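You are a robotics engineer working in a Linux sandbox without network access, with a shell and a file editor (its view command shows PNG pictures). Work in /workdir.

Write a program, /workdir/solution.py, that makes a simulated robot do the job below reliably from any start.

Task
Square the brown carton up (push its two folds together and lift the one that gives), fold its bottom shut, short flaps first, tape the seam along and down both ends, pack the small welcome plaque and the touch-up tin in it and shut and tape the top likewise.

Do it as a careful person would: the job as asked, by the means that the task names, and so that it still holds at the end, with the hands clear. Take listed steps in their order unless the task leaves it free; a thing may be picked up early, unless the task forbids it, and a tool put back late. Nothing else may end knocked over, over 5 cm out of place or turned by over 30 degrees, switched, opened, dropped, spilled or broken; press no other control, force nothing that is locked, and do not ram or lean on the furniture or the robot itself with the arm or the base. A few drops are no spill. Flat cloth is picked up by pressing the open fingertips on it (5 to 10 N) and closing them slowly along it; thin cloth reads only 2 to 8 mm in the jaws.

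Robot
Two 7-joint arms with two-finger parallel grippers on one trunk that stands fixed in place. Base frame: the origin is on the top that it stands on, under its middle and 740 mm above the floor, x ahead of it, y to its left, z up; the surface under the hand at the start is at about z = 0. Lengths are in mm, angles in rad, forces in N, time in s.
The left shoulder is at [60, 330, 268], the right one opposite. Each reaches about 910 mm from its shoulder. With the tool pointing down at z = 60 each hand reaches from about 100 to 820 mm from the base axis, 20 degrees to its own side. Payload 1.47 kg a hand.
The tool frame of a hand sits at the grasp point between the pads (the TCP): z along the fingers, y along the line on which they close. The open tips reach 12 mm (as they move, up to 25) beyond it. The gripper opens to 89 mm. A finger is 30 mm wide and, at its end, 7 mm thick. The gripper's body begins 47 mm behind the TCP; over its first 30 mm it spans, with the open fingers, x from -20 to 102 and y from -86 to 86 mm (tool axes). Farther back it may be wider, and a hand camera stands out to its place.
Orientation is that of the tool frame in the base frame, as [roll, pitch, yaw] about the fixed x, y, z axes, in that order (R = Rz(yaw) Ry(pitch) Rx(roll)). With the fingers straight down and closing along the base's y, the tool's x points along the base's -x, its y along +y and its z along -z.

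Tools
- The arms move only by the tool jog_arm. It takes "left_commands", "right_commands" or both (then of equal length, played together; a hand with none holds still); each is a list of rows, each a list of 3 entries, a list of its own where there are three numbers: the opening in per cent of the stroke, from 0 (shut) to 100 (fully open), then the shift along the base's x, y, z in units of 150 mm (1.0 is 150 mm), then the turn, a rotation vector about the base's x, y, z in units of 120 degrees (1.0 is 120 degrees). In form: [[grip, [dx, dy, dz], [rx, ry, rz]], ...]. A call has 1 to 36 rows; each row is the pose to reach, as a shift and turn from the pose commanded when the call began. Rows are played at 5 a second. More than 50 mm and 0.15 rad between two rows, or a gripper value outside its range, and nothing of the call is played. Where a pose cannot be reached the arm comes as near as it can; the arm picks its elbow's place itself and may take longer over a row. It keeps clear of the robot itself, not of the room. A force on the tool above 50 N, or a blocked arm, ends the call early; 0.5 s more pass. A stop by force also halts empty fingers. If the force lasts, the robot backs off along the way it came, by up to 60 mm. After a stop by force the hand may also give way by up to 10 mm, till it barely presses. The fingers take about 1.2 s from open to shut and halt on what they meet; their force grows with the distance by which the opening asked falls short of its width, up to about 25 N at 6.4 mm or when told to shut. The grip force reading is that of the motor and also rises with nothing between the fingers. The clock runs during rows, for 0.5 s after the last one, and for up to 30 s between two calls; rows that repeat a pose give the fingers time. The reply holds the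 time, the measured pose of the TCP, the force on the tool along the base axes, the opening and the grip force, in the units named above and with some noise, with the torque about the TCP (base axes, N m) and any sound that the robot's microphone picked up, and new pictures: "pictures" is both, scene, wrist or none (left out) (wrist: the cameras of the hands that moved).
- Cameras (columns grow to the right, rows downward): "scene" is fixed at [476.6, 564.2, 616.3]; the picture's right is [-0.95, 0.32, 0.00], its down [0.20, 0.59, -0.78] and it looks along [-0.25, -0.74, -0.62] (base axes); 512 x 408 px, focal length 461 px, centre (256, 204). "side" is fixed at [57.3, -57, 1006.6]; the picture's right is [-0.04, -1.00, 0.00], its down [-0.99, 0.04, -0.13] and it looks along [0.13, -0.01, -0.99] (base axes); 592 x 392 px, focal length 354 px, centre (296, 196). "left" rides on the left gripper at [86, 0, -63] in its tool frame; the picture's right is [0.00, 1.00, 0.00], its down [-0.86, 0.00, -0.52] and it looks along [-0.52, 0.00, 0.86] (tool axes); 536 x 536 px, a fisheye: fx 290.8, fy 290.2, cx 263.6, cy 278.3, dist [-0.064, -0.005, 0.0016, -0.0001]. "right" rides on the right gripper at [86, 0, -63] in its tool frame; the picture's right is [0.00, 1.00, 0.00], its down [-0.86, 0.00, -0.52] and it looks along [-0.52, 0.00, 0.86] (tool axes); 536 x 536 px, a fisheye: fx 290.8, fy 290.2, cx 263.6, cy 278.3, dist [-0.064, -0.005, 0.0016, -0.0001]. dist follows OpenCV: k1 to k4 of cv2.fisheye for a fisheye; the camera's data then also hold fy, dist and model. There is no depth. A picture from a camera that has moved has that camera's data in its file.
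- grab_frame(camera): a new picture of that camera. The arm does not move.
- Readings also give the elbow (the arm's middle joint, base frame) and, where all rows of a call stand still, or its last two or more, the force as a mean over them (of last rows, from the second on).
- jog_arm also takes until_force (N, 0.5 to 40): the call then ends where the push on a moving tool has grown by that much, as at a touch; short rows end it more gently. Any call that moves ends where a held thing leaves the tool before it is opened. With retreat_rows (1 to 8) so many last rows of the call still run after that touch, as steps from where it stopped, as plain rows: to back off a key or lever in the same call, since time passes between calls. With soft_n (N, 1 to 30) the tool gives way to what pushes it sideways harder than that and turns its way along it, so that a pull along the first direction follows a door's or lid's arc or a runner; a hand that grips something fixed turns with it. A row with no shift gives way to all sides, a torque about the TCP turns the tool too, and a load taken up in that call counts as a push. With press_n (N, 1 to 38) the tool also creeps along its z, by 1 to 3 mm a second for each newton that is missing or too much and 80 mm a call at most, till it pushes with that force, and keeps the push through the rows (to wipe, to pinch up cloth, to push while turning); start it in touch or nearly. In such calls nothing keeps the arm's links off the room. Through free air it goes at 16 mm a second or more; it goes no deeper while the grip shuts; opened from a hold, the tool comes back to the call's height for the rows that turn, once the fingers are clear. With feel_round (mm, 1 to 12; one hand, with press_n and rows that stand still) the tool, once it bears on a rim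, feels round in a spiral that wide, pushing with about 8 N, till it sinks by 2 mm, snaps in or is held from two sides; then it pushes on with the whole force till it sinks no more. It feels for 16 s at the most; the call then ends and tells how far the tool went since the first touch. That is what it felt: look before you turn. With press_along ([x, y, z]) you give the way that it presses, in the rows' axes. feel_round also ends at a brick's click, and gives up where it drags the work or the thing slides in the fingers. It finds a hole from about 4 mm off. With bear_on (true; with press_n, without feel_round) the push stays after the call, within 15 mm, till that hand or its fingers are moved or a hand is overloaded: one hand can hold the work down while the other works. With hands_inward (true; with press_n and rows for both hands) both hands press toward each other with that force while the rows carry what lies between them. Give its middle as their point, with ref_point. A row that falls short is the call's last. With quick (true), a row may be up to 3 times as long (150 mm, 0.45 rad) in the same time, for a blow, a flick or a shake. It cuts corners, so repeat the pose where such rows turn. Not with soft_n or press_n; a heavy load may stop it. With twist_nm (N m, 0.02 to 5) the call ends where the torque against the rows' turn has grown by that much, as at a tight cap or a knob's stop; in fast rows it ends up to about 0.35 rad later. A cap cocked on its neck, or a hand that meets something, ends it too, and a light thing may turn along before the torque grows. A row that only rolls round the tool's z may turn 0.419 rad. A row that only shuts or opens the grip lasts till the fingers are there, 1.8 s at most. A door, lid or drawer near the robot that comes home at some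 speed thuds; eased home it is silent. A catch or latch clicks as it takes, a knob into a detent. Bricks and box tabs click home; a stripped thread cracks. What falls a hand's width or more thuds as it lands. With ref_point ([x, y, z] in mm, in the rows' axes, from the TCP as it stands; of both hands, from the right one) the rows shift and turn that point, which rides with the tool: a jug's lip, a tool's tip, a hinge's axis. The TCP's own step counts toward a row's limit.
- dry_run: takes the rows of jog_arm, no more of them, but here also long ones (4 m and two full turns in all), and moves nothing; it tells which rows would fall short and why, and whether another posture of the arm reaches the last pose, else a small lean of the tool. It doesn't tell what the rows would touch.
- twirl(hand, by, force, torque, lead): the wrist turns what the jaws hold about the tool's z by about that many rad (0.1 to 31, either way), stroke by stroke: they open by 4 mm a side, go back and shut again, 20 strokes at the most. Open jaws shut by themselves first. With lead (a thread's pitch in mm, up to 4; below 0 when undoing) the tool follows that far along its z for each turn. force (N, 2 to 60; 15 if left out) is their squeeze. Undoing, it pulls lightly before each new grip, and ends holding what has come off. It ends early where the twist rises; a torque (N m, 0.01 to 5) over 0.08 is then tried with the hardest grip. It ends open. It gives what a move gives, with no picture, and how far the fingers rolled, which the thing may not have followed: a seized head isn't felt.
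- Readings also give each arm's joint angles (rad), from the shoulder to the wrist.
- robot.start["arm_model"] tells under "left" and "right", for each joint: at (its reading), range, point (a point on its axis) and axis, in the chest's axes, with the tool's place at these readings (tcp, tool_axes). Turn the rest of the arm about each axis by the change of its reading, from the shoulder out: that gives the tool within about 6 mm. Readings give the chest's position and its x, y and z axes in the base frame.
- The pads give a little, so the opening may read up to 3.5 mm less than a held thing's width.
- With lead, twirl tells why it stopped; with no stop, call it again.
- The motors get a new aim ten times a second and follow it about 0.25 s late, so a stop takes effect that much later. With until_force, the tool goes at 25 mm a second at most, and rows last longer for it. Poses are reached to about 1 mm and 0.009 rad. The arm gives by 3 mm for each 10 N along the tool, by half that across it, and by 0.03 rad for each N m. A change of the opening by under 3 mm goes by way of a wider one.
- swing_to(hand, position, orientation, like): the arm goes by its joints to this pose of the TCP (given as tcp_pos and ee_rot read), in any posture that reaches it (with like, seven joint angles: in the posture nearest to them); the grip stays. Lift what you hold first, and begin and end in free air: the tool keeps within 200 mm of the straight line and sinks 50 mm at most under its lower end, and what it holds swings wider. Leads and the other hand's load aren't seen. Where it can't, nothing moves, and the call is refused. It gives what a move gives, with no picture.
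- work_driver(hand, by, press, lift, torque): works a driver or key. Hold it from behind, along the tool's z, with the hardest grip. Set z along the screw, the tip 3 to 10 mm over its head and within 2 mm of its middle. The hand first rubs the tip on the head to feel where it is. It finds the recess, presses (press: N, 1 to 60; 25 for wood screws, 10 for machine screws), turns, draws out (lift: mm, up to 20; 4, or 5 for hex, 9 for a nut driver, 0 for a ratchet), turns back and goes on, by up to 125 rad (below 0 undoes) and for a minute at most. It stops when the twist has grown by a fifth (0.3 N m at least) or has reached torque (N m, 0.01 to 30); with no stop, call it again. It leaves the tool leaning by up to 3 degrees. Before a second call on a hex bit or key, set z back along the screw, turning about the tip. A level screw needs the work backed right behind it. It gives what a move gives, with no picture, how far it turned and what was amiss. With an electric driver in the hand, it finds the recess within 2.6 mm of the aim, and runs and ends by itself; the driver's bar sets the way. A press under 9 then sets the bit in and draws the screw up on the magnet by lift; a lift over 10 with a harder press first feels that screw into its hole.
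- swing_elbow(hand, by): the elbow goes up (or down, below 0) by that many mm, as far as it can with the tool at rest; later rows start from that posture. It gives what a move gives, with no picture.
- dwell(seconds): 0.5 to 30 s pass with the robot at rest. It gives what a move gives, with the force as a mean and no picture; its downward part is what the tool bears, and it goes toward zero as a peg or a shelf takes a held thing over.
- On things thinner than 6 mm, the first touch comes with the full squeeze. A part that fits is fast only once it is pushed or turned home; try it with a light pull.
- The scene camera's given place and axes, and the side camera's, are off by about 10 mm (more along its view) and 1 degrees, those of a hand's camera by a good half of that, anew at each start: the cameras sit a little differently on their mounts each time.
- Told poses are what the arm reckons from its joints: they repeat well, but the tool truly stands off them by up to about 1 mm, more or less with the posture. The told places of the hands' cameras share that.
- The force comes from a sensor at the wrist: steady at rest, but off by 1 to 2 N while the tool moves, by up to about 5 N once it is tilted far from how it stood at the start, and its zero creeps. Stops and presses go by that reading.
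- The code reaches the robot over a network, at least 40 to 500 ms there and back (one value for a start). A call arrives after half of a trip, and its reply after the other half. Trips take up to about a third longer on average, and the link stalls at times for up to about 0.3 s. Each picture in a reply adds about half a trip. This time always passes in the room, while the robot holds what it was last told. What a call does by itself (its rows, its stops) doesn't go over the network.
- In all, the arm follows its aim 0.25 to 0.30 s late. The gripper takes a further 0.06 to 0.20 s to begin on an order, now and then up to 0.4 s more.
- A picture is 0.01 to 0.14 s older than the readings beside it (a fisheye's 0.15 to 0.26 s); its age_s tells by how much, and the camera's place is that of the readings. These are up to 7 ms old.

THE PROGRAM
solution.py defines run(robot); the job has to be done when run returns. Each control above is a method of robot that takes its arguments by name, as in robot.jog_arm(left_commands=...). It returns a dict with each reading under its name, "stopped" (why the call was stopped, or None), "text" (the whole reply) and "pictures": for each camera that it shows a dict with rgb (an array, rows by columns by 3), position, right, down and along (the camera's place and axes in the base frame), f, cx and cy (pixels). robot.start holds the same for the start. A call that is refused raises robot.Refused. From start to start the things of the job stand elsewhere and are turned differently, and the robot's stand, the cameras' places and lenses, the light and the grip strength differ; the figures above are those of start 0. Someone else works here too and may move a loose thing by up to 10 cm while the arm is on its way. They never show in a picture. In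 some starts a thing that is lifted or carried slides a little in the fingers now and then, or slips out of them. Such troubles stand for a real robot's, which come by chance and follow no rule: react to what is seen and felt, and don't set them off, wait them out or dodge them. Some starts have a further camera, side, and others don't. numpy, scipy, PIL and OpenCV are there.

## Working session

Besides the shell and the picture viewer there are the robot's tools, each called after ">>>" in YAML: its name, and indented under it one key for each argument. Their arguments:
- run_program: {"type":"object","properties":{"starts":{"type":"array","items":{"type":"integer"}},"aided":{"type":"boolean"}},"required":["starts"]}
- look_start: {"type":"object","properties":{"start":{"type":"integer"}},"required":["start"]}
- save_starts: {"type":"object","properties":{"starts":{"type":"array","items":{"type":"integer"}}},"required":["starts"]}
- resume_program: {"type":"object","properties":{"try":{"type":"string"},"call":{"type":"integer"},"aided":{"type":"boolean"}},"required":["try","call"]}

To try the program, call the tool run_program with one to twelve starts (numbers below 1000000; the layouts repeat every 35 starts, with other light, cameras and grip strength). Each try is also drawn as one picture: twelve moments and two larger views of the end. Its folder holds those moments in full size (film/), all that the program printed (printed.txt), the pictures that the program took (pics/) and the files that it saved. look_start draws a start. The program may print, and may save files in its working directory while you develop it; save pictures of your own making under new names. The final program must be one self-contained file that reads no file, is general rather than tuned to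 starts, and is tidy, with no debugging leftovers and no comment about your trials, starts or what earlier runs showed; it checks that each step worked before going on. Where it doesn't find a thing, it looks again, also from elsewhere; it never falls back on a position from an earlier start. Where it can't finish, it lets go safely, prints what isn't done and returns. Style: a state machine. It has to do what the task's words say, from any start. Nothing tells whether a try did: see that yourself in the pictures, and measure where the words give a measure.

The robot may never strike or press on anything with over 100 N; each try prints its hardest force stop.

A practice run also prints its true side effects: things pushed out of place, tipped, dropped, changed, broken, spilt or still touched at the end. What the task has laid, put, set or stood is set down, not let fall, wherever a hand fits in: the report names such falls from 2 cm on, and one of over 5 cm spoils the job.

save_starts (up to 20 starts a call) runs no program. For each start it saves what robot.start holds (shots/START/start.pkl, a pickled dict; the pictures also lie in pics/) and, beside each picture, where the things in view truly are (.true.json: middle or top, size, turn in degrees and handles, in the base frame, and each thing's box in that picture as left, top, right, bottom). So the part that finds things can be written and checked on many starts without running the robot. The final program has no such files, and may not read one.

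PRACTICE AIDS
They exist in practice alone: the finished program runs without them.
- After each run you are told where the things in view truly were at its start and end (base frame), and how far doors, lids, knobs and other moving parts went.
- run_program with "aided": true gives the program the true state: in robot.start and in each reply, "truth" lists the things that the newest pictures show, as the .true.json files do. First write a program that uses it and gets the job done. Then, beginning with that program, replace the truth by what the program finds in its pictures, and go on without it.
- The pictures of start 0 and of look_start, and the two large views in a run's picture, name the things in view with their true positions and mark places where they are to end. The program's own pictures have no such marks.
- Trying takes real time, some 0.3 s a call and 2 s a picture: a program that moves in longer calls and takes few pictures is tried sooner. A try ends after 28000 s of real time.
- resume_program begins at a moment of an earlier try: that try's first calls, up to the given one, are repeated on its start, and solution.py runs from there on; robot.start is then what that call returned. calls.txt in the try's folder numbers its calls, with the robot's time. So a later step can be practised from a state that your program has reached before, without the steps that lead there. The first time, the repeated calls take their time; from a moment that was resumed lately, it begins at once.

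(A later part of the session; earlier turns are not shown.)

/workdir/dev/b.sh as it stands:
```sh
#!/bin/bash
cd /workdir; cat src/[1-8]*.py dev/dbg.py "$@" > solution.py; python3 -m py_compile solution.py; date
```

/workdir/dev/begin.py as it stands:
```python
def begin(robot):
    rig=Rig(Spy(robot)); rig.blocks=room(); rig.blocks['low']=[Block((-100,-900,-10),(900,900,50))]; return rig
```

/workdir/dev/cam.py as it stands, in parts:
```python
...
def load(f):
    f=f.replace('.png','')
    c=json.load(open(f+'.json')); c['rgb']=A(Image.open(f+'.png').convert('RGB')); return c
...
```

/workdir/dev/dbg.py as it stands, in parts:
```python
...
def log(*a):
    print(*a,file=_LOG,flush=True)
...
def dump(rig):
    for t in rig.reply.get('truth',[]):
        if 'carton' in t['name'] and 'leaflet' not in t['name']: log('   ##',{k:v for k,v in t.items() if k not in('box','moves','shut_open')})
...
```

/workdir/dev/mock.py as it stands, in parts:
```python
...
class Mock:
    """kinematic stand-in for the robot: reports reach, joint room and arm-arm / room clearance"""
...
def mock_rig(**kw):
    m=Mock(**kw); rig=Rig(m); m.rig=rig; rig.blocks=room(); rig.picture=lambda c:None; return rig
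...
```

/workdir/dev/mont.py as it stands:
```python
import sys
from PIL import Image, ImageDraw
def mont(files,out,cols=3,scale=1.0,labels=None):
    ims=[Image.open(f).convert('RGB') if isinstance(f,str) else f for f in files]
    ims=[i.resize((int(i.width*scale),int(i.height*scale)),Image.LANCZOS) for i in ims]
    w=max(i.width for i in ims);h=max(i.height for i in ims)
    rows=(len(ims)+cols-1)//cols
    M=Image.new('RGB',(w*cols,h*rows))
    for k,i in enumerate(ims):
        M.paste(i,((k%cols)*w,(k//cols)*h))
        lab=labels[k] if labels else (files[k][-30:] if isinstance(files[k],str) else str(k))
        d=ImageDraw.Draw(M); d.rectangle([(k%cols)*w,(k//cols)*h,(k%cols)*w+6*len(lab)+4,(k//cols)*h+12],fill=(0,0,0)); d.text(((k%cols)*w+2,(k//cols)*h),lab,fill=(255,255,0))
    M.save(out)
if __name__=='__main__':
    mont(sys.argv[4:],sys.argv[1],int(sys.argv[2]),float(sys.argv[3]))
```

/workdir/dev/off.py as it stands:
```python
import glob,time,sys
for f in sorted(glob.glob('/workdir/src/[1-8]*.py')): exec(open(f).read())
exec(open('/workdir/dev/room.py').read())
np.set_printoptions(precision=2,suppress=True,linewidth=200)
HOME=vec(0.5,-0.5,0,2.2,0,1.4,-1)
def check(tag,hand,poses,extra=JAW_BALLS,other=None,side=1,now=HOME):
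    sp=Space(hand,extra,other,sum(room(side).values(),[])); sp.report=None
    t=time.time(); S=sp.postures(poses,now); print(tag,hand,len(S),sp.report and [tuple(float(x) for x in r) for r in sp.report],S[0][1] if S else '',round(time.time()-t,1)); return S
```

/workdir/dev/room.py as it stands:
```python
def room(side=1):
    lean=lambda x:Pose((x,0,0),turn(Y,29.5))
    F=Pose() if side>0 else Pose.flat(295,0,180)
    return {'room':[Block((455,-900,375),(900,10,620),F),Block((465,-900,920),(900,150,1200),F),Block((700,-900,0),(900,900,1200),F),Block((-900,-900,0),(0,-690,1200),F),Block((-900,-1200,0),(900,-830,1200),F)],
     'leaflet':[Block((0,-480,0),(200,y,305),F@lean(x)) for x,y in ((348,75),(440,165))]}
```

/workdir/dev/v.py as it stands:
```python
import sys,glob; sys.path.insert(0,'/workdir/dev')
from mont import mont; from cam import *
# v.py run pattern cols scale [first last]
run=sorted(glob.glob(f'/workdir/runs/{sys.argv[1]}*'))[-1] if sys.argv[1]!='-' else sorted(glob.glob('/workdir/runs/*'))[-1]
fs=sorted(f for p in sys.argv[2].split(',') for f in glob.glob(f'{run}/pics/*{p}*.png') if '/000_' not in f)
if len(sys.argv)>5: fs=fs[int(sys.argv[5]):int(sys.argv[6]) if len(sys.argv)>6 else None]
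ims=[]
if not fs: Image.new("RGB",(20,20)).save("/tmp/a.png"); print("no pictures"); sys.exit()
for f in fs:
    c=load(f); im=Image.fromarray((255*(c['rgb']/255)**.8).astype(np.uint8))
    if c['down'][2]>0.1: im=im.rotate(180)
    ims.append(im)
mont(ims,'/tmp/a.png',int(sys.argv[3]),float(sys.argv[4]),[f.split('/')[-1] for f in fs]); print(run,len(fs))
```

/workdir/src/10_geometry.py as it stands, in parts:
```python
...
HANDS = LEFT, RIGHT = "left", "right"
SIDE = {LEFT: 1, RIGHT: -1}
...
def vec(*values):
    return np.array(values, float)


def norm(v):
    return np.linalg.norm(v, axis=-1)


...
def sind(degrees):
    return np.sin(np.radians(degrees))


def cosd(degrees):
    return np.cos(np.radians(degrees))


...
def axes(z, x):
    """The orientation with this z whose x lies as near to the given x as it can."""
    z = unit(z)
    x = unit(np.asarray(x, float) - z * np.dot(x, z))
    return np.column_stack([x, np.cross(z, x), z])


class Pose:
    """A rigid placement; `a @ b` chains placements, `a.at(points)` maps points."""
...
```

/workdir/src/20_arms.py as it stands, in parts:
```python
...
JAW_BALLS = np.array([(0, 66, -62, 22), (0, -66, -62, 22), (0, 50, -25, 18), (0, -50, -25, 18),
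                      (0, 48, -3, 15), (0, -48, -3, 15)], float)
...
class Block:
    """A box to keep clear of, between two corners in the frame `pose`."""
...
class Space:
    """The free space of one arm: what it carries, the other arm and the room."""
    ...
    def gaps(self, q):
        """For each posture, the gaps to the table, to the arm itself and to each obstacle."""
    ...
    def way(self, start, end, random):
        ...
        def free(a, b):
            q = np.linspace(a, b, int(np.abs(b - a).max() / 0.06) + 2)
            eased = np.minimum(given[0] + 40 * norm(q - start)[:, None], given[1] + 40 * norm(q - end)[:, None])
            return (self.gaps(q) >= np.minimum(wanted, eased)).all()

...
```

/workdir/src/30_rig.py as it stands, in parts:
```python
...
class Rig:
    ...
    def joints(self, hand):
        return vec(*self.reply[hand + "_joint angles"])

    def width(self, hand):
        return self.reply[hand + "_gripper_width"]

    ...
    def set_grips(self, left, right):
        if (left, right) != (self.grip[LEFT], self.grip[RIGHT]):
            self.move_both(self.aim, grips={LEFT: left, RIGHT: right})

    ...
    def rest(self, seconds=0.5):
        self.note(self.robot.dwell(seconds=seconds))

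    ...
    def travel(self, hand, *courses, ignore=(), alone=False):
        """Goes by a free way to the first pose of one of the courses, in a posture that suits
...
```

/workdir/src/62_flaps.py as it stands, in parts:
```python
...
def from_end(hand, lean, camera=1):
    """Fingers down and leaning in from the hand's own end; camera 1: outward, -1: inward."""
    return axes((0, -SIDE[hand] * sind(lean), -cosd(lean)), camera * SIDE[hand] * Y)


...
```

>>> resume_program:
  try: "043_start5"
  call: 355
  aided: true

```text
start 5: the program crashed; ended at 898 s after 40 calls; force stops 0; side effects: none; picture: runs/045_start5/film.png
truly, at the start (base frame, mm): brown carton middle [148.0, -137.0, 2.0], turned -90.0 degrees; small welcome plaque middle [69.0, 184.0, 10.0], turned -168.0 degrees; brown carton inside top [103.0, -137.0, 89.0], turned -90.0 degrees; touch-up tin middle [134.0, 91.0, 23.0], turned 104.0 degrees; carton leaflet middle [488.0, -222.0, 133.0], turned -90.0 degrees; brown carton back top flap middle [242.0, -307.0, 12.0], turned to 0.0 degrees (shut 90.0, open 0.0); brown carton left top flap middle [238.0, -102.0, 9.0], turned to 0.0 degrees (shut 90.0, open 0.0); brown carton front top flap middle [242.0, -137.0, 2.0], turned to 0.0 degrees (shut 90.0, open 0.0); red tape gun middle [168.0, -582.0, 29.0], turned 0.0 degrees; brown carton back wall middle [148.0, -307.0, 12.0], turned to 178.0 degrees (shut 90.0, open 0.0); brown carton left wall middle [148.0, -102.0, 9.0], turned to 2.0 degrees (shut 90.0, open 0.0)
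truly, at the end (base frame, mm): brown carton middle [293.0, -38.0, 52.0], turned -92.0 degrees; brown carton left wall middle [210.0, 87.0, 52.0], turned to 89.8 degrees (shut 90.0, open 0.0); brown carton left top flap middle [209.0, 44.0, 99.0], turned to 90.0 degrees (shut 90.0, open 0.0); red tape gun middle [169.0, -582.0, 29.0], turned 0.0 degrees; brown carton front bottom flap middle [250.0, -36.0, 2.0], turned to 90.0 degrees (shut 90.0, open 0.0); brown carton front top flap middle [250.0, -36.0, 103.0], turned to 90.2 degrees (shut 90.0, open 0.0); brown carton back bottom flap middle [162.0, -33.0, 2.0], turned to 90.0 degrees (shut 90.0, open 0.0); brown carton back top flap middle [162.0, -33.0, 103.0], turned to 90.3 degrees (shut 90.0, open 0.0); brown carton back wall middle [119.0, -32.0, 52.0], turned to 90.1 degrees (shut 90.0, open 0.0); brown carton right bottom flap middle [203.0, -113.0, 5.0], turned to 89.8 degrees (shut 90.0, open 0.0); brown carton right top flap middle [203.0, -113.0, 99.0], turned to 90.0 degrees (shut 90.0, open 0.0); brown carton right wall middle [202.0, -157.0, 52.0], turned to 89.9 degrees (shut 90.0, open 0.0); lid middle [20.0, -940.0, -97.0], turned -172.0 degrees; green plaque middle [-130.0, -950.0, 218.0], turned 180.0 degrees; carton leaflet middle [488.0, -222.0, 133.0], turned -90.0 degrees
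truly, parts that move: brown carton back top flap turns from 90 (shut) to 0 (open) degrees: 0 at the start, 0 to 90.3 on the way, 90.3 at the end; brown carton left top flap turns from 90 (shut) to 0 (open) degrees: 0 at the start, 0 to 90 on the way, 90 at the end; brown carton front top flap turns from 90 (shut) to 0 (open) degrees: 0 at the start, 0 to 90.3 on the way, 90.2 at the end; brown carton back wall turns from 90 (shut) to 0 (open) degrees: 178 at the start, 90.1 to 178 on the way, 90.1 at the end; brown carton left wall turns from 90 (shut) to 0 (open) degrees: 2 at the start, 2 to 89.9 on the way, 89.8 at the end; brown carton right top flap turns from 90 (shut) to 0 (open) degrees: 90 at the start, 90 to 90 on the way, 90 at the end; brown carton right bottom flap turns from 90 (shut) to 0 (open) degrees: 89.7 at the start, 89.7 to 89.8 on the way, 89.8 at the end; brown carton right wall turns from 90 (shut) to 0 (open) degrees: 89.9 at the start, 89.9 to 89.9 on the way, 89.9 at the end
Traceback (most recent call last):
  File "solution.py", line 990, in run
    rig.travel(h,*[[Pose(eye,axes(at-eye,u))@CAMERA.inverse()] for u in (-Z,X,-X,Z)]); rig.picture(h)
    ~~~~~~~~~~^^^^^^^^^^^^^^^^^^^^^^^^^^^^^^^^^^^^^^^^^^^^^^^^^^^^^^^^^^^^^^^^^^^^^^^
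  File "solution.py", line 496, in travel
    raise Trouble(f"the {hand} arm finds no way to {courses[0][0].p.round()}")
<run_path>.Trouble: the right arm finds no way to [ 214. -178.  119.]
```

```bash
cd /workdir && python3 dev/l.py | sed 's/W=90 bB=90 fB=90 lB=90 rB=90//;s/L\[[^]]*\] F\[[^]]*\]\( w[0-9]*\)\? R/R/' | cut -c1-110 | tail -n +9; python3 dev/v.py - right,scene,left 4 .75
```

```text
364 821.8 L[136,8,132] F[-1.9,3.1,25.8] 
366 829.7 R[215,179,244] F[0.1,0.3,-3.3] w22 
367 831.2 R[214,170,246] F[0.2,4.6,-3.9] w22 !! heard: rip
368 832.7 R[215,167,246] F[0.0,6.0,-3.7] w22 W=90 rB=90 bT=90 fT=90 lT=90 rT=90 K[206,-35,52] p-90 y-2
369 834.1 R[215,166,260] F[0.6,6.2,-3.5] w22 !! heard: rip
370 838.6 R[212,98,318] F[0.0,1.2,4.0] w22 !! heard: rip
371 841.7 R[210,-2,318] F[-0.4,-0.2,5.9] w22 !! heard: rip, rip
372 845.6 R[206,-130,309] F[0.0,1.4,7.0] w22 !! heard: rip, rip
373 849.1 R[201,-232,295] F[-0.1,1.0,6.1] w22 !! heard: rip, rip
374 853.2 R[200,-298,251] F[-0.6,-4.8,-3.3] w22 !! heard: rip
375 854.2 R[200,-297,252] F[-0.7,-5.8,-2.7] w22 
376 856.1 R[201,-297,224] F[-0.4,-6.4,-2.9] w22 !! heard: rip
377 858.6 R[201,-263,233] F[0.0,-7.8,-1.3] w22 !! heard: rip, snap, rip, snap
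378 861.7 R[200,-282,332] F[0.3,0.0,-3.1] w22 
379 864.4 L[135,8,213] F[-1.6,-0.2,0.6] 
380 pic right 
383 871.6 R[110,-599,76] F[0.2,0.2,-4.1] w22 
384 875.4 R[110,-599,31] F[-0.5,0.0,-2.6] w22 !! stopped in row 13 (right hand): touch
385 876.8 R[110,-599,31] w43 
386 878.7 R[110,-599,131] w43 
389 swing 886.1 L[450,150,350] W=90 bT=90 fT=90 lT=90 rT=90 K[206,-35,52] p-90 y-2
390 pic scene 
392 swing 893.6 L[308,353,44] W=90 bT=90 fT=90 lT=90 K[206,-35,52] p-90 y-2
393 swing 895.6 L[262,164,213] F[-1.9,-0.1,-0.5] W=90 rB=90 bT=90 fT=90 lT=90 rT=90 K[206,-35,52] p-90 y-2
395 pic left 
/workdir/runs/045_start5 3
```

View /tmp/a.png

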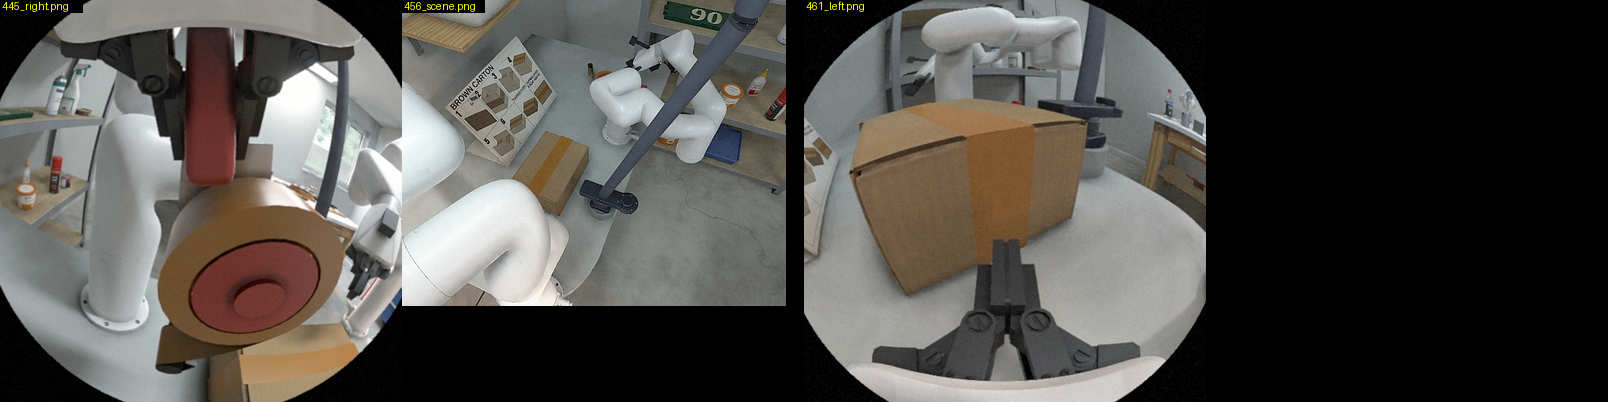

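```bash
cd /workdir && grep -n "swing" runs/045_start5/log.txt | tail -5 | cut -c1-260; cat > /tmp/u.py <<'E'
exec(open('/workdir/dev/off.py').read())
L=[l for l in open('/workdir/runs/045_start5/log.txt') if ' swing ' in l][-4:]
Q=[vec(*eval(re.findall(r'\[[^\]]*\]',l.split('##')[1])[0])) for l in L]
sp=Space(LEFT,JAW_BALLS*vec(1,.3,1,1),None,[])
print(sp.gaps(np.array(Q)))
E
python3 /tmp/u.py
```

```text
35:34 swing 886.1 L[450,150,350] F[-1.5,-0.5,0.4] w0 W=90 bT=90 fT=90 lT=90 rT=90 K[206,-35,52] p-90 r-0 y-2  ## [0.051, -0.178, 0.344, 1.871, 0.059, 1.436, 0.38] [0.1, -0.24, -0.04]
37:36 swing 890.9 L[387,579,287] F[-1.6,0.2,0.2] w0   ## [-0.565, 0.021, -0.096, 1.815, 0.019, 1.597, -1.464] [0.0, -0.24, 0.02]
38:37 swing 893.6 L[308,353,44] F[-1.4,-0.1,-0.4] w0 W=90 bT=90 fT=90 lT=90 K[206,-35,52] p-90 r0 y-2  ## [-1.108, 0.632, 0.674, 2.217, 0.072, 1.435, -1.679] [-0.02, -0.07, 0.1]
39:38 swing 895.6 L[262,164,213] F[-1.9,-0.1,-0.5] w0 W=90 rB=90 bT=90 fT=90 lT=90 rT=90 K[206,-35,52] p-90 r-0 y-2  ## [-1.686, 1.281, 1.484, 2.613, 0.08, 1.276, -1.855] [-0.04, 0.02, 0.2]
40:39 swing 897.2 L[250,147,51] F[-1.5,-0.1,-0.3] w0 W=90 rB=90 bT=90 fT=90 lT=90 rT=90 K[206,-35,52] p-90 r-0 y-2  ## [-1.422, 1.393, 0.984, 2.503, -0.195, 1.093, -2.089] [-0.02, 0.01, 0.15]
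[[261.84 222.72 196.28 273.21 483.74 231.08 285.12]
 [ 19.12 149.12 251.   312.69 530.36 271.6  418.11]
 [143.88 112.36 256.47 283.49 450.79 231.18 485.4 ]
 [-10.56 143.56 237.23 214.04 430.23 192.97 476.73]]
```

```bash
cd /workdir && python3 - <<'E'
s=open('src/20_arms.py').read()
s=s.replace('''            eased = np.minimum(given[0] + 40 * norm(q - start)[:, None], given[1] + 40 * norm(q - end)[:, None])
''','''            eased = np.minimum(given[0] + np.outer(norm(q - start), wanted + 15),
                               given[1] + np.outer(norm(q - end), wanted + 15))
''')
open('src/20_arms.py','w').write(s)
E
cat > dev/e4.py <<'E'
def run(robot):
    rig=begin(robot); c=thing(rig.reply,'brown carton')
    if c and c['yaw']>0: rig.blocks.update(room(-1))
    rig.set_grips(100,100); out=[]
    for k in range(4):
        for h in HANDS:
            s=SIDE[h]
            P=[Pose((330,200*s,330),axes(-Z,-X)),Pose((300,330*s,400),from_end(h,-35)),Pose((250,200*s,330),axes((sind(10),0,-cosd(10)),X)),Pose((260,135*s,400),from_end(h,22))][k]
            rig.travel(h,[P])
        rig.rest()
        for h in HANDS:
            r=rig.robot.grab_frame(camera=h); out.append((h,r['pictures'][h],{g:(rig.joints(g),rig.width(g)) for g in HANDS},r.get('truth')))
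    pickle.dump(out,open('views.pkl','wb'))
E
cat > /tmp/t.py <<'E'
exec(open('/workdir/dev/mock.py').read()); exec(open('/workdir/dev/e4.py').read())
import pickle,os; os.chdir('/tmp')
Mock.grab_frame=lambda s,camera:{'pictures':{camera:None}}
for k in range(35):
    st=pickle.load(open(f'/workdir/shots/{k}/start.pkl','rb'))
    def begin(r):
        global rig
        rig=mock_rig(qL=st['left_joint angles'],qR=st['right_joint angles']); rig.blocks['low']=[Block((-100,-900,-10),(900,900,50))]; return rig
    thing=lambda r,n:{'yaw':1 if k in(16,27) else -1}
    try: run(None); print(k,rig.robot.n,np.round(st['left_tcp_pos']),np.round(st['right_tcp_pos']),np.round(st['chest position']),end=' | ' if k%2==0 else '\n')
    except Trouble as e: print(k,e)
E
time python3 /tmp/t.py;  dev/b.sh dev/room.py dev/begin.py dev/e4.py
```

```text
0 9 [526.  11. 256.] [ 355. -296.  335.] [ -0.  -0. 268.] | 1 8 [404. 225. 270.] [ 452. -103.  249.] [  0.  -0. 268.]
2 8 [450. 110. 256.] [ 384. -256.  342.] [  0.   0. 268.] | 3 8 [425. 186. 265.] [ 425. -184.  296.] [ -0.  -0. 268.]
4 9 [384.  78. 315.] [ 399. -355.  307.] [  0.   0. 268.] | 5 9 [462. -26. 300.] [ 396. -400.  339.] [  0.  -0. 268.]
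6 8 [378. 101. 297.] [ 413. -209.  294.] [  0.   0. 268.] | 7 8 [366. 139. 319.] [ 420. -194.  288.] [  0.   0. 268.]
8 8 [390.  32. 335.] [ 382. -260.  306.] [ -0.  -0. 268.] | 9 9 [388.  54. 315.] [ 386. -369.  301.] [  0.   0. 268.]
10 9 [404. 225. 312.] [ 430. -172.  258.] [  0.   0. 268.] | 11 8 [456.  82. 273.] [ 403. -228.  263.] [  0.  -0. 268.]
12 9 [462.  37. 255.] [ 392. -379.  304.] [ -0.  -0. 268.] | 13 8 [463.  15. 300.] [ 360. -292.  320.] [ -0.  -0. 268.]
14 8 [443. 133. 273.] [ 405. -225.  260.] [  0.   0. 268.] | 15 11 [390.  28. 327.] [ 430. -498.  265.] [  0.   0. 268.]
16 8 [448. 117. 255.] [ 405. -224.  257.] [ -0.  -0. 268.] | 17 9 [436. 236. 305.] [ 448. -117.  261.] [  0.  -0. 268.]
18 8 [389.  43. 326.] [ 374. -272.  332.] [ -0.  -0. 268.] | 19 8 [386. 255. 327.] [ 364. -142.  343.] [ -0.   0. 268.]
20 9 [463.  -2. 314.] [ 373. -383.  313.] [  0.  -0. 268.] | 21 9 [460.  53. 256.] [ 408. -397.  314.] [ -0.  -0. 268.]
22 12 [426. 389. 287.] [390. -29. 256.] [ -0.   0. 268.] | 23 8 [445. 127. 257.] [ 373. -273.  310.] [ -0.   0. 268.]
24 9 [412. 212. 269.] [384. -75. 251.] [  0.   0. 268.] | 25 9 [569.  64. 276.] [ 407. -335.  352.] [ -0.  -0. 268.]
26 9 [446. 459. 251.] [391.  -6. 260.] [ -0.   0. 268.] | 27 8 [414. 207. 322.] [ 434. -165.  293.] [ -0.   0. 268.]
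28 8 [440. 271. 320.] [ 375. -115.  350.] [  0.  -0. 268.] | 29 8 [463.   2. 287.] [ 377. -269.  352.] [ -0.  -0. 268.]
30 9 [492. -80. 223.] [ 361. -480.  315.] [  0.  -0. 268.] | 31 8 [419. 331. 302.] [ 439. -146.  246.] [ -0.  -0. 268.]
32 8 [483.  81. 243.] [ 425. -272.  337.] [ -0.  -0. 268.] | 33 8 [450. 108. 255.] [ 384. -258.  343.] [ -0.  -0. 268.]
34 9 [462. -21. 336.] [ 395. -359.  313.] [ -0.   0. 268.] | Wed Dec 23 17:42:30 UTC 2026
real	0m14.181s
user	0m13.668s
sys	0m0.404s
```

>>> run_program:
  starts: [1,8,10,16,26,30]
  aided: true

```text
start 1: the program ran to its end; ended at 29 s after 20 calls; force stops 0; side effects: none; picture: runs/046_start1/film.png
truly, at the start (base frame, mm): brown carton middle [138.0, -58.0, 2.0], turned -94.0 degrees; small welcome plaque middle [292.0, 177.0, 10.0], turned -61.0 degrees; brown carton inside top [93.0, -55.0, 89.0], turned -94.0 degrees; touch-up tin middle [110.0, 174.0, 23.0], turned 164.0 degrees; carton leaflet middle [557.0, -153.0, 133.0], turned -93.0 degrees; brown carton front top flap middle [231.0, -64.0, 2.0], turned to 0.0 degrees (shut 90.0, open 0.0); brown carton left top flap middle [230.0, -28.0, 9.0], turned to 0.0 degrees (shut 90.0, open 0.0); brown carton back top flap middle [220.0, -233.0, 12.0], turned to 0.0 degrees (shut 90.0, open 0.0); brown carton left wall middle [140.0, -23.0, 9.0], turned to 2.0 degrees (shut 90.0, open 0.0); brown carton back wall middle [127.0, -227.0, 12.0], turned to 178.0 degrees (shut 90.0, open 0.0)
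truly, at the end (base frame, mm): brown carton middle [138.0, -58.0, 2.0], turned -94.0 degrees; small welcome plaque middle [292.0, 177.0, 10.0], turned -61.0 degrees; brown carton inside top [93.0, -55.0, 89.0], turned -94.0 degrees; touch-up tin middle [110.0, 174.0, 23.0], turned 164.0 degrees; brown carton back top flap middle [220.0, -233.0, 12.0], turned to 0.0 degrees (shut 90.0, open 0.0); brown carton front top flap middle [231.0, -64.0, 2.0], turned to 0.0 degrees (shut 90.0, open 0.0); brown carton left top flap middle [230.0, -28.0, 9.0], turned to 0.0 degrees (shut 90.0, open 0.0); brown carton back wall middle [127.0, -227.0, 12.0], turned to 178.0 degrees (shut 90.0, open 0.0); brown carton left wall middle [140.0, -23.0, 9.0], turned to 2.0 degrees (shut 90.0, open 0.0); carton leaflet middle [557.0, -153.0, 133.0], turned -93.0 degrees
truly, parts that move: brown carton front top flap turns from 90 (shut) to 0 (open) degrees: 0 at the start, 0 to 0 on the way, 0 at the end; brown carton left top flap turns from 90 (shut) to 0 (open) degrees: 0 at the start, 0 to 0 on the way, 0 at the end; brown carton back top flap turns from 90 (shut) to 0 (open) degrees: 0 at the start, 0 to 0 on the way, 0 at the end; brown carton left wall turns from 90 (shut) to 0 (open) degrees: 2 at the start, 2 to 2 on the way, 2 at the end; brown carton back wall turns from 90 (shut) to 0 (open) degrees: 178 at the start, 178 to 178 on the way, 178 at the end; brown carton back bottom flap turns from 90 (shut) to 0 (open) degrees: 0 at the start, 0 to 0 on the way, 0 at the end; brown carton left bottom flap turns from 90 (shut) to 0 (open) degrees: 0 at the start, 0 to 0 on the way, 0 at the end; brown carton front bottom flap turns from 90 (shut) to 0 (open) degrees: 0 at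 the start, 0 to 0 on the way, 0 at the end

start 8: the program ran to its end; ended at 33 s after 21 calls; force stops 0; side effects: none; picture: runs/046_start8/film.png
truly, at the start (base frame, mm): brown carton middle [191.0, -122.0, 2.0], turned -85.0 degrees; small welcome plaque middle [333.0, 85.0, 10.0], turned 171.0 degrees; brown carton inside top [147.0, -126.0, 89.0], turned -85.0 degrees; touch-up tin middle [143.0, 122.0, 23.0], turned 54.0 degrees; carton leaflet middle [526.0, -237.0, 133.0], turned -81.0 degrees; brown carton back top flap middle [299.0, -284.0, 12.0], turned to 0.0 degrees (shut 90.0, open 0.0); brown carton back wall middle [206.0, -292.0, 12.0], turned to 178.0 degrees (shut 90.0, open 0.0); brown carton front top flap middle [285.0, -114.0, 2.0], turned to 0.0 degrees (shut 90.0, open 0.0); brown carton left top flap middle [278.0, -80.0, 9.0], turned to 0.0 degrees (shut 90.0, open 0.0); brown carton left wall middle [188.0, -87.0, 9.0], turned to 2.0 degrees (shut 90.0, open 0.0); brown carton back bottom flap middle [112.0, -300.0, 12.0], turned to 0.0 degrees (shut 90.0, open 0.0); brown carton front bottom flap middle [98.0, -130.0, 2.0], turned to 0.0 degrees (shut 90.0, open 0.0); red tape gun middle [120.0, -511.0, 29.0], turned 3.0 degrees; brown carton left bottom flap middle [98.0, -95.0, 9.0], turned to 0.0 degrees (shut 90.0, open 0.0)
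truly, at the end (base frame, mm): brown carton middle [191.0, -122.0, 2.0], turned -85.0 degrees; small welcome plaque middle [333.0, 85.0, 10.0], turned 171.0 degrees; brown carton inside top [147.0, -126.0, 89.0], turned -85.0 degrees; touch-up tin middle [143.0, 122.0, 23.0], turned 54.0 degrees; brown carton left top flap middle [278.0, -80.0, 9.0], turned to 0.0 degrees (shut 90.0, open 0.0); brown carton front top flap middle [285.0, -114.0, 2.0], turned to 0.0 degrees (shut 90.0, open 0.0); brown carton left wall middle [188.0, -87.0, 9.0], turned to 2.0 degrees (shut 90.0, open 0.0); brown carton back top flap middle [299.0, -284.0, 12.0], turned to 0.0 degrees (shut 90.0, open 0.0); brown carton back wall middle [206.0, -292.0, 12.0], turned to 178.0 degrees (shut 90.0, open 0.0); carton leaflet middle [526.0, -237.0, 133.0], turned -81.0 degrees; brown carton left bottom flap middle [98.0, -95.0, 9.0], turned to 0.0 degrees (shut 90.0, open 0.0); brown carton front bottom flap middle [98.0, -130.0, 2.0], turned to 0.0 degrees (shut 90.0, open 0.0); brown carton back bottom flap middle [112.0, -300.0, 12.0], turned to 0.0 degrees (shut 90.0, open 0.0)
truly, parts that move: brown carton back top flap turns from 90 (shut) to 0 (open) degrees: 0 at the start, 0 to 0 on the way, 0 at the end; brown carton back wall turns from 90 (shut) to 0 (open) degrees: 178 at the start, 178 to 178 on the way, 178 at the end; brown carton front top flap turns from 90 (shut) to 0 (open) degrees: 0 at the start, 0 to 0 on the way, 0 at the end; brown carton left top flap turns from 90 (shut) to 0 (open) degrees: 0 at the start, 0 to 0 on the way, 0 at the end; brown carton left wall turns from 90 (shut) to 0 (open) degrees: 2 at the start, 2 to 2 on the way, 2 at the end; brown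 carton back bottom flap turns from 90 (shut) to 0 (open) degrees: 0 at the start, 0 to 0 on the way, 0 at the end; brown carton front bottom flap turns from 90 (shut) to 0 (open) degrees: 0 at the start, 0 to 0 on the way, 0 at the end; brown carton left bottom flap turns from 90 (shut) to 0 (open) degrees: 0 at the start, 0 to 0 on the way, 0 at the end

start 10: the program ran to its end; ended at 28 s after 21 calls; force stops 0; side effects: none; picture: runs/046_start10/film.png
truly, at the start (base frame, mm): brown carton middle [176.0, -103.0, 2.0], turned -113.0 degrees; small welcome plaque middle [279.0, 236.0, 10.0], turned 83.0 degrees; brown carton inside top [135.0, -86.0, 89.0], turned -113.0 degrees; touch-up tin middle [133.0, 193.0, 23.0], turned -12.0 degrees; carton leaflet middle [498.0, -159.0, 133.0], turned -88.0 degrees; brown carton left top flap middle [272.0, -107.0, 9.0], turned to 0.0 degrees (shut 90.0, open 0.0); brown carton front top flap middle [262.0, -140.0, 2.0], turned to 0.0 degrees (shut 90.0, open 0.0); brown carton left wall middle [189.0, -71.0, 9.0], turned to 2.0 degrees (shut 90.0, open 0.0); brown carton back top flap middle [195.0, -296.0, 12.0], turned to 0.0 degrees (shut 90.0, open 0.0); brown carton right top flap middle [177.0, -327.0, 5.0], turned to -0.0 degrees (shut 90.0, open 0.0); brown carton back wall middle [108.0, -259.0, 12.0], turned to 178.0 degrees (shut 90.0, open 0.0); brown carton left bottom flap middle [107.0, -35.0, 9.0], turned to 0.0 degrees (shut 90.0, open 0.0); brown carton front bottom flap middle [89.0, -66.0, 2.0], turned to 0.0 degrees (shut 90.0, open 0.0)
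truly, at the end (base frame, mm): brown carton middle [176.0, -103.0, 2.0], turned -113.0 degrees; small welcome plaque middle [279.0, 236.0, 10.0], turned 83.0 degrees; brown carton inside top [135.0, -86.0, 89.0], turned -113.0 degrees; touch-up tin middle [133.0, 193.0, 23.0], turned -12.0 degrees; brown carton left top flap middle [272.0, -107.0, 9.0], turned to 0.0 degrees (shut 90.0, open 0.0); carton leaflet middle [498.0, -159.0, 133.0], turned -88.0 degrees; brown carton front top flap middle [262.0, -140.0, 2.0], turned to 0.0 degrees (shut 90.0, open 0.0); brown carton left wall middle [189.0, -71.0, 9.0], turned to 2.0 degrees (shut 90.0, open 0.0); brown carton back top flap middle [195.0, -296.0, 12.0], turned to 0.0 degrees (shut 90.0, open 0.0); brown carton left bottom flap middle [107.0, -35.0, 9.0], turned to 0.0 degrees (shut 90.0, open 0.0); brown carton back wall middle [108.0, -259.0, 12.0], turned to 178.0 degrees (shut 90.0, open 0.0); brown carton front bottom flap middle [89.0, -66.0, 2.0], turned to 0.0 degrees (shut 90.0, open 0.0); brown carton right top flap middle [177.0, -327.0, 5.0], turned to -0.0 degrees (shut 90.0, open 0.0)
truly, parts that move: brown carton left top flap turns from 90 (shut) to 0 (open) degrees: 0 at the start, 0 to 0 on the way, 0 at the end; brown carton front top flap turns from 90 (shut) to 0 (open) degrees: 0 at the start, 0 to 0 on the way, 0 at the end; brown carton left wall turns from 90 (shut) to 0 (open) degrees: 2 at the start, 2 to 2 on the way, 2 at the end; brown carton back top flap turns from 90 (shut) to 0 (open) degrees: 0 at the start, 0 to 0 on the way, 0 at the end; brown carton right top flap turns from 90 (shut) to 0 (open) degrees: -0 at the start, -0 to -0 on the way, -0 at the end; brown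 carton back wall turns from 90 (shut) to 0 (open) degrees: 178 at the start, 178 to 178 on the way, 178 at the end; brown carton left bottom flap turns from 90 (shut) to 0 (open) degrees: 0 at the start, 0 to 0 on the way, 0 at the end; brown carton front bottom flap turns from 90 (shut) to 0 (open) degrees: 0 at the start, 0 to 0 on the way, 0 at the end

start 16: the program ran to its end; ended at 28 s after 20 calls; force stops 0; side effects: none; picture: runs/046_start16/film.png
truly, at the start (base frame, mm): brown carton middle [136.0, 77.0, 2.0], turned 76.0 degrees; small welcome plaque middle [243.0, -167.0, 10.0], turned 5.0 degrees; brown carton inside top [179.0, 66.0, 89.0], turned 76.0 degrees; touch-up tin middle [72.0, -166.0, 23.0], turned -110.0 degrees; brown carton back bottom flap middle [267.0, 220.0, 12.0], turned to 0.0 degrees (shut 90.0, open 0.0); brown carton front bottom flap middle [227.0, 54.0, 2.0], turned to 0.0 degrees (shut 90.0, open 0.0); brown carton left bottom flap middle [215.0, 21.0, 9.0], turned to 0.0 degrees (shut 90.0, open 0.0); brown carton back wall middle [176.0, 242.0, 12.0], turned to 178.0 degrees (shut 90.0, open 0.0); brown carton left wall middle [127.0, 42.0, 9.0], turned to 2.0 degrees (shut 90.0, open 0.0)
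truly, at the end (base frame, mm): brown carton middle [136.0, 77.0, 2.0], turned 76.0 degrees; small welcome plaque middle [243.0, -167.0, 10.0], turned 5.0 degrees; brown carton inside top [179.0, 66.0, 89.0], turned 76.0 degrees; touch-up tin middle [72.0, -166.0, 23.0], turned -110.0 degrees; brown carton back bottom flap middle [267.0, 220.0, 12.0], turned to 0.0 degrees (shut 90.0, open 0.0); brown carton front bottom flap middle [227.0, 54.0, 2.0], turned to 0.0 degrees (shut 90.0, open 0.0); brown carton left bottom flap middle [215.0, 21.0, 9.0], turned to 0.0 degrees (shut 90.0, open 0.0); brown carton back wall middle [176.0, 242.0, 12.0], turned to 178.0 degrees (shut 90.0, open 0.0); brown carton left wall middle [127.0, 42.0, 9.0], turned to 2.0 degrees (shut 90.0, open 0.0); brown carton back top flap middle [84.0, 264.0, 12.0], turned to 0.0 degrees (shut 90.0, open 0.0)
truly, parts that move: brown carton back bottom flap turns from 90 (shut) to 0 (open) degrees: 0 at the start, 0 to 0 on the way, 0 at the end; brown carton front bottom flap turns from 90 (shut) to 0 (open) degrees: 0 at the start, 0 to 0 on the way, 0 at the end; brown carton left bottom flap turns from 90 (shut) to 0 (open) degrees: 0 at the start, 0 to 0 on the way, 0 at the end; brown carton back wall turns from 90 (shut) to 0 (open) degrees: 178 at the start, 178 to 178 on the way, 178 at the end; brown carton left wall turns from 90 (shut) to 0 (open) degrees: 2 at the start, 2 to 2 on the way, 2 at the end; brown carton back top flap turns from 90 (shut) to 0 (open) degrees: 0 at the start, 0 to 0 on the way, 0 at the end; brown carton front top flap turns from 90 (shut) to 0 (open) degrees: 0 at the start, 0 to 0 on the way, 0 at the end; brown carton left top flap turns from 90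 (shut) to 0 (open) degrees: 0 at the start, 0 to 0 on the way, 0 at the end

start 26: the program ran to its end; ended at 41 s after 22 calls; force stops 0; side effects: none; picture: runs/046_start26/film.png
truly, at the start (base frame, mm): brown carton middle [162.0, -36.0, 2.0], turned -107.0 degrees; small welcome plaque middle [323.0, 339.0, 10.0], turned 109.0 degrees; brown carton inside top [119.0, -23.0, 89.0], turned -107.0 degrees; touch-up tin middle [169.0, 210.0, 23.0], turned 101.0 degrees; carton leaflet middle [552.0, -96.0, 133.0], turned -73.0 degrees; brown carton left top flap middle [258.0, -29.0, 9.0], turned to 0.0 degrees (shut 90.0, open 0.0); brown carton front top flap middle [251.0, -63.0, 2.0], turned to 0.0 degrees (shut 90.0, open 0.0); brown carton left wall middle [172.0, -2.0, 9.0], turned to 2.0 degrees (shut 90.0, open 0.0); brown carton back top flap middle [201.0, -226.0, 12.0], turned to 0.0 degrees (shut 90.0, open 0.0); brown carton left bottom flap middle [86.0, 24.0, 9.0], turned to 0.0 degrees (shut 90.0, open 0.0); brown carton front bottom flap middle [72.0, -8.0, 2.0], turned to 0.0 degrees (shut 90.0, open 0.0); brown carton back wall middle [112.0, -198.0, 12.0], turned to 178.0 degrees (shut 90.0, open 0.0)
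truly, at the end (base frame, mm): brown carton middle [162.0, -36.0, 2.0], turned -107.0 degrees; small welcome plaque middle [323.0, 339.0, 10.0], turned 109.0 degrees; brown carton inside top [119.0, -23.0, 89.0], turned -107.0 degrees; touch-up tin middle [169.0, 210.0, 23.0], turned 101.0 degrees; brown carton back top flap middle [201.0, -226.0, 12.0], turned to 0.0 degrees (shut 90.0, open 0.0); brown carton front top flap middle [251.0, -63.0, 2.0], turned to 0.0 degrees (shut 90.0, open 0.0); brown carton left top flap middle [258.0, -29.0, 9.0], turned to 0.0 degrees (shut 90.0, open 0.0); brown carton back wall middle [112.0, -198.0, 12.0], turned to 178.0 degrees (shut 90.0, open 0.0); brown carton left wall middle [172.0, -2.0, 9.0], turned to 2.0 degrees (shut 90.0, open 0.0); carton leaflet middle [552.0, -96.0, 133.0], turned -73.0 degrees; brown carton left bottom flap middle [86.0, 24.0, 9.0], turned to 0.0 degrees (shut 90.0, open 0.0)
truly, parts that move: brown carton left top flap turns from 90 (shut) to 0 (open) degrees: 0 at the start, 0 to 0 on the way, 0 at the end; brown carton front top flap turns from 90 (shut) to 0 (open) degrees: 0 at the start, 0 to 0 on the way, 0 at the end; brown carton left wall turns from 90 (shut) to 0 (open) degrees: 2 at the start, 2 to 2 on the way, 2 at the end; brown carton back top flap turns from 90 (shut) to 0 (open) degrees: 0 at the start, 0 to 0 on the way, 0 at the end; brown carton left bottom flap turns from 90 (shut) to 0 (open) degrees: 0 at the start, 0 to 0 on the way, 0 at the end; brown carton front bottom flap turns from 90 (shut) to 0 (open) degrees: 0 at the start, 0 to 0 on the way, 0 at the end; brown carton back wall turns from 90 (shut) to 0 (open) degrees: 178 at the start, 178 to 178 on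 the way, 178 at the end; brown carton back bottom flap turns from 90 (shut) to 0 (open) degrees: 0 at the start, 0 to 0 on the way, 0 at the end

start 30: the program ran to its end; ended at 34 s after 21 calls; force stops 0; side effects: none; picture: runs/046_start30/film.png
truly, at the start (base frame, mm): brown carton middle [210.0, -229.0, 2.0], turned -88.0 degrees; small welcome plaque middle [252.0, 171.0, 10.0], turned -17.0 degrees; brown carton inside top [165.0, -230.0, 89.0], turned -88.0 degrees; touch-up tin middle [85.0, 82.0, 23.0], turned 21.0 degrees; carton leaflet middle [535.0, -193.0, 133.0], turned -90.0 degrees; brown carton left top flap middle [299.0, -191.0, 9.0], turned to 0.0 degrees (shut 90.0, open 0.0); brown carton back top flap middle [308.0, -396.0, 12.0], turned to 0.0 degrees (shut 90.0, open 0.0); brown carton front top flap middle [304.0, -226.0, 2.0], turned to 0.0 degrees (shut 90.0, open 0.0); red tape gun middle [188.0, -590.0, 29.0], turned 2.0 degrees; brown carton back wall middle [215.0, -399.0, 12.0], turned to 178.0 degrees (shut 90.0, open 0.0); brown carton left wall middle [209.0, -194.0, 9.0], turned to 2.0 degrees (shut 90.0, open 0.0); brown carton back bottom flap middle [121.0, -401.0, 12.0], turned to 0.0 degrees (shut 90.0, open 0.0); brown carton left bottom flap middle [119.0, -196.0, 9.0], turned to 0.0 degrees (shut 90.0, open 0.0)
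truly, at the end (base frame, mm): brown carton middle [210.0, -229.0, 2.0], turned -88.0 degrees; small welcome plaque middle [252.0, 171.0, 10.0], turned -17.0 degrees; brown carton inside top [165.0, -230.0, 89.0], turned -88.0 degrees; touch-up tin middle [85.0, 82.0, 23.0], turned 21.0 degrees; brown carton left top flap middle [299.0, -191.0, 9.0], turned to 0.0 degrees (shut 90.0, open 0.0); brown carton left wall middle [209.0, -194.0, 9.0], turned to 2.0 degrees (shut 90.0, open 0.0); brown carton front top flap middle [304.0, -226.0, 2.0], turned to 0.0 degrees (shut 90.0, open 0.0); carton leaflet middle [535.0, -193.0, 133.0], turned -90.0 degrees; brown carton left bottom flap middle [119.0, -196.0, 9.0], turned to 0.0 degrees (shut 90.0, open 0.0); brown carton front bottom flap middle [116.0, -231.0, 2.0], turned to 0.0 degrees (shut 90.0, open 0.0)
truly, parts that move: brown carton left top flap turns from 90 (shut) to 0 (open) degrees: 0 at the start, 0 to 0 on the way, 0 at the end; brown carton back top flap turns from 90 (shut) to 0 (open) degrees: 0 at the start, 0 to 0 on the way, 0 at the end; brown carton front top flap turns from 90 (shut) to 0 (open) degrees: 0 at the start, 0 to 0 on the way, 0 at the end; brown carton back wall turns from 90 (shut) to 0 (open) degrees: 178 at the start, 178 to 178 on the way, 178 at the end; brown carton left wall turns from 90 (shut) to 0 (open) degrees: 2 at the start, 2 to 2 on the way, 2 at the end; brown carton back bottom flap turns from 90 (shut) to 0 (open) degrees: 0 at the start, 0 to 0 on the way, 0 at the end; brown carton left bottom flap turns from 90 (shut) to 0 (open) degrees: 0 at the start, 0 to 0 on the way, 0 at the end; brown carton front bottom flap turns from 90 (shut) to 0 (open) degrees: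 0 at the start, 0 to 0 on the way, 0 at the end
```

```bash
cd /workdir; ls -l --time-style=full-iso runs/*/views.pkl | cut -c30-; python3 - <<'E'
import sys,glob,pickle; sys.path.insert(0,'dev')
from mont import mont; from PIL import Image
ims=[]
for f in sorted(glob.glob('runs/*/views.pkl'))[:2]:
    V=pickle.load(open(f,'rb')); ims+=[Image.fromarray(v[1]['rgb']) for v in V[0::2]+V[1::2]]
mont(ims,'/tmp/a.png',4,.6)
print({k:v for k,v in V[0][1].items() if k!='rgb'})
E
```

```text
087 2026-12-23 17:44:35.216694596 +0000 runs/046_start1/views.pkl
820 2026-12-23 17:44:56.908695266 +0000 runs/046_start10/views.pkl
031 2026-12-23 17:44:56.552695255 +0000 runs/046_start16/views.pkl
857 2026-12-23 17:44:41.032694775 +0000 runs/046_start26/views.pkl
162 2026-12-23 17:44:42.797221843 +0000 runs/046_start30/views.pkl
412 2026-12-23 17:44:39.812716423 +0000 runs/046_start8/views.pkl
{'position': array([244.1, 199.4, 393.9]), 'right': array([-0.0032,  1.    , -0.0015]), 'down': array([0.8572, 0.0035, 0.515 ]), 'along': array([ 5.151e-01,  3.000e-04, -8.572e-01]), 'f': 290.8, 'cx': 263.6, 'cy': 278.3, 'fy': 290.2, 'dist': array([-0.064 , -0.005 ,  0.0016, -0.0001]), 'model': 'fisheye', 'age_s': 0.189}
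```

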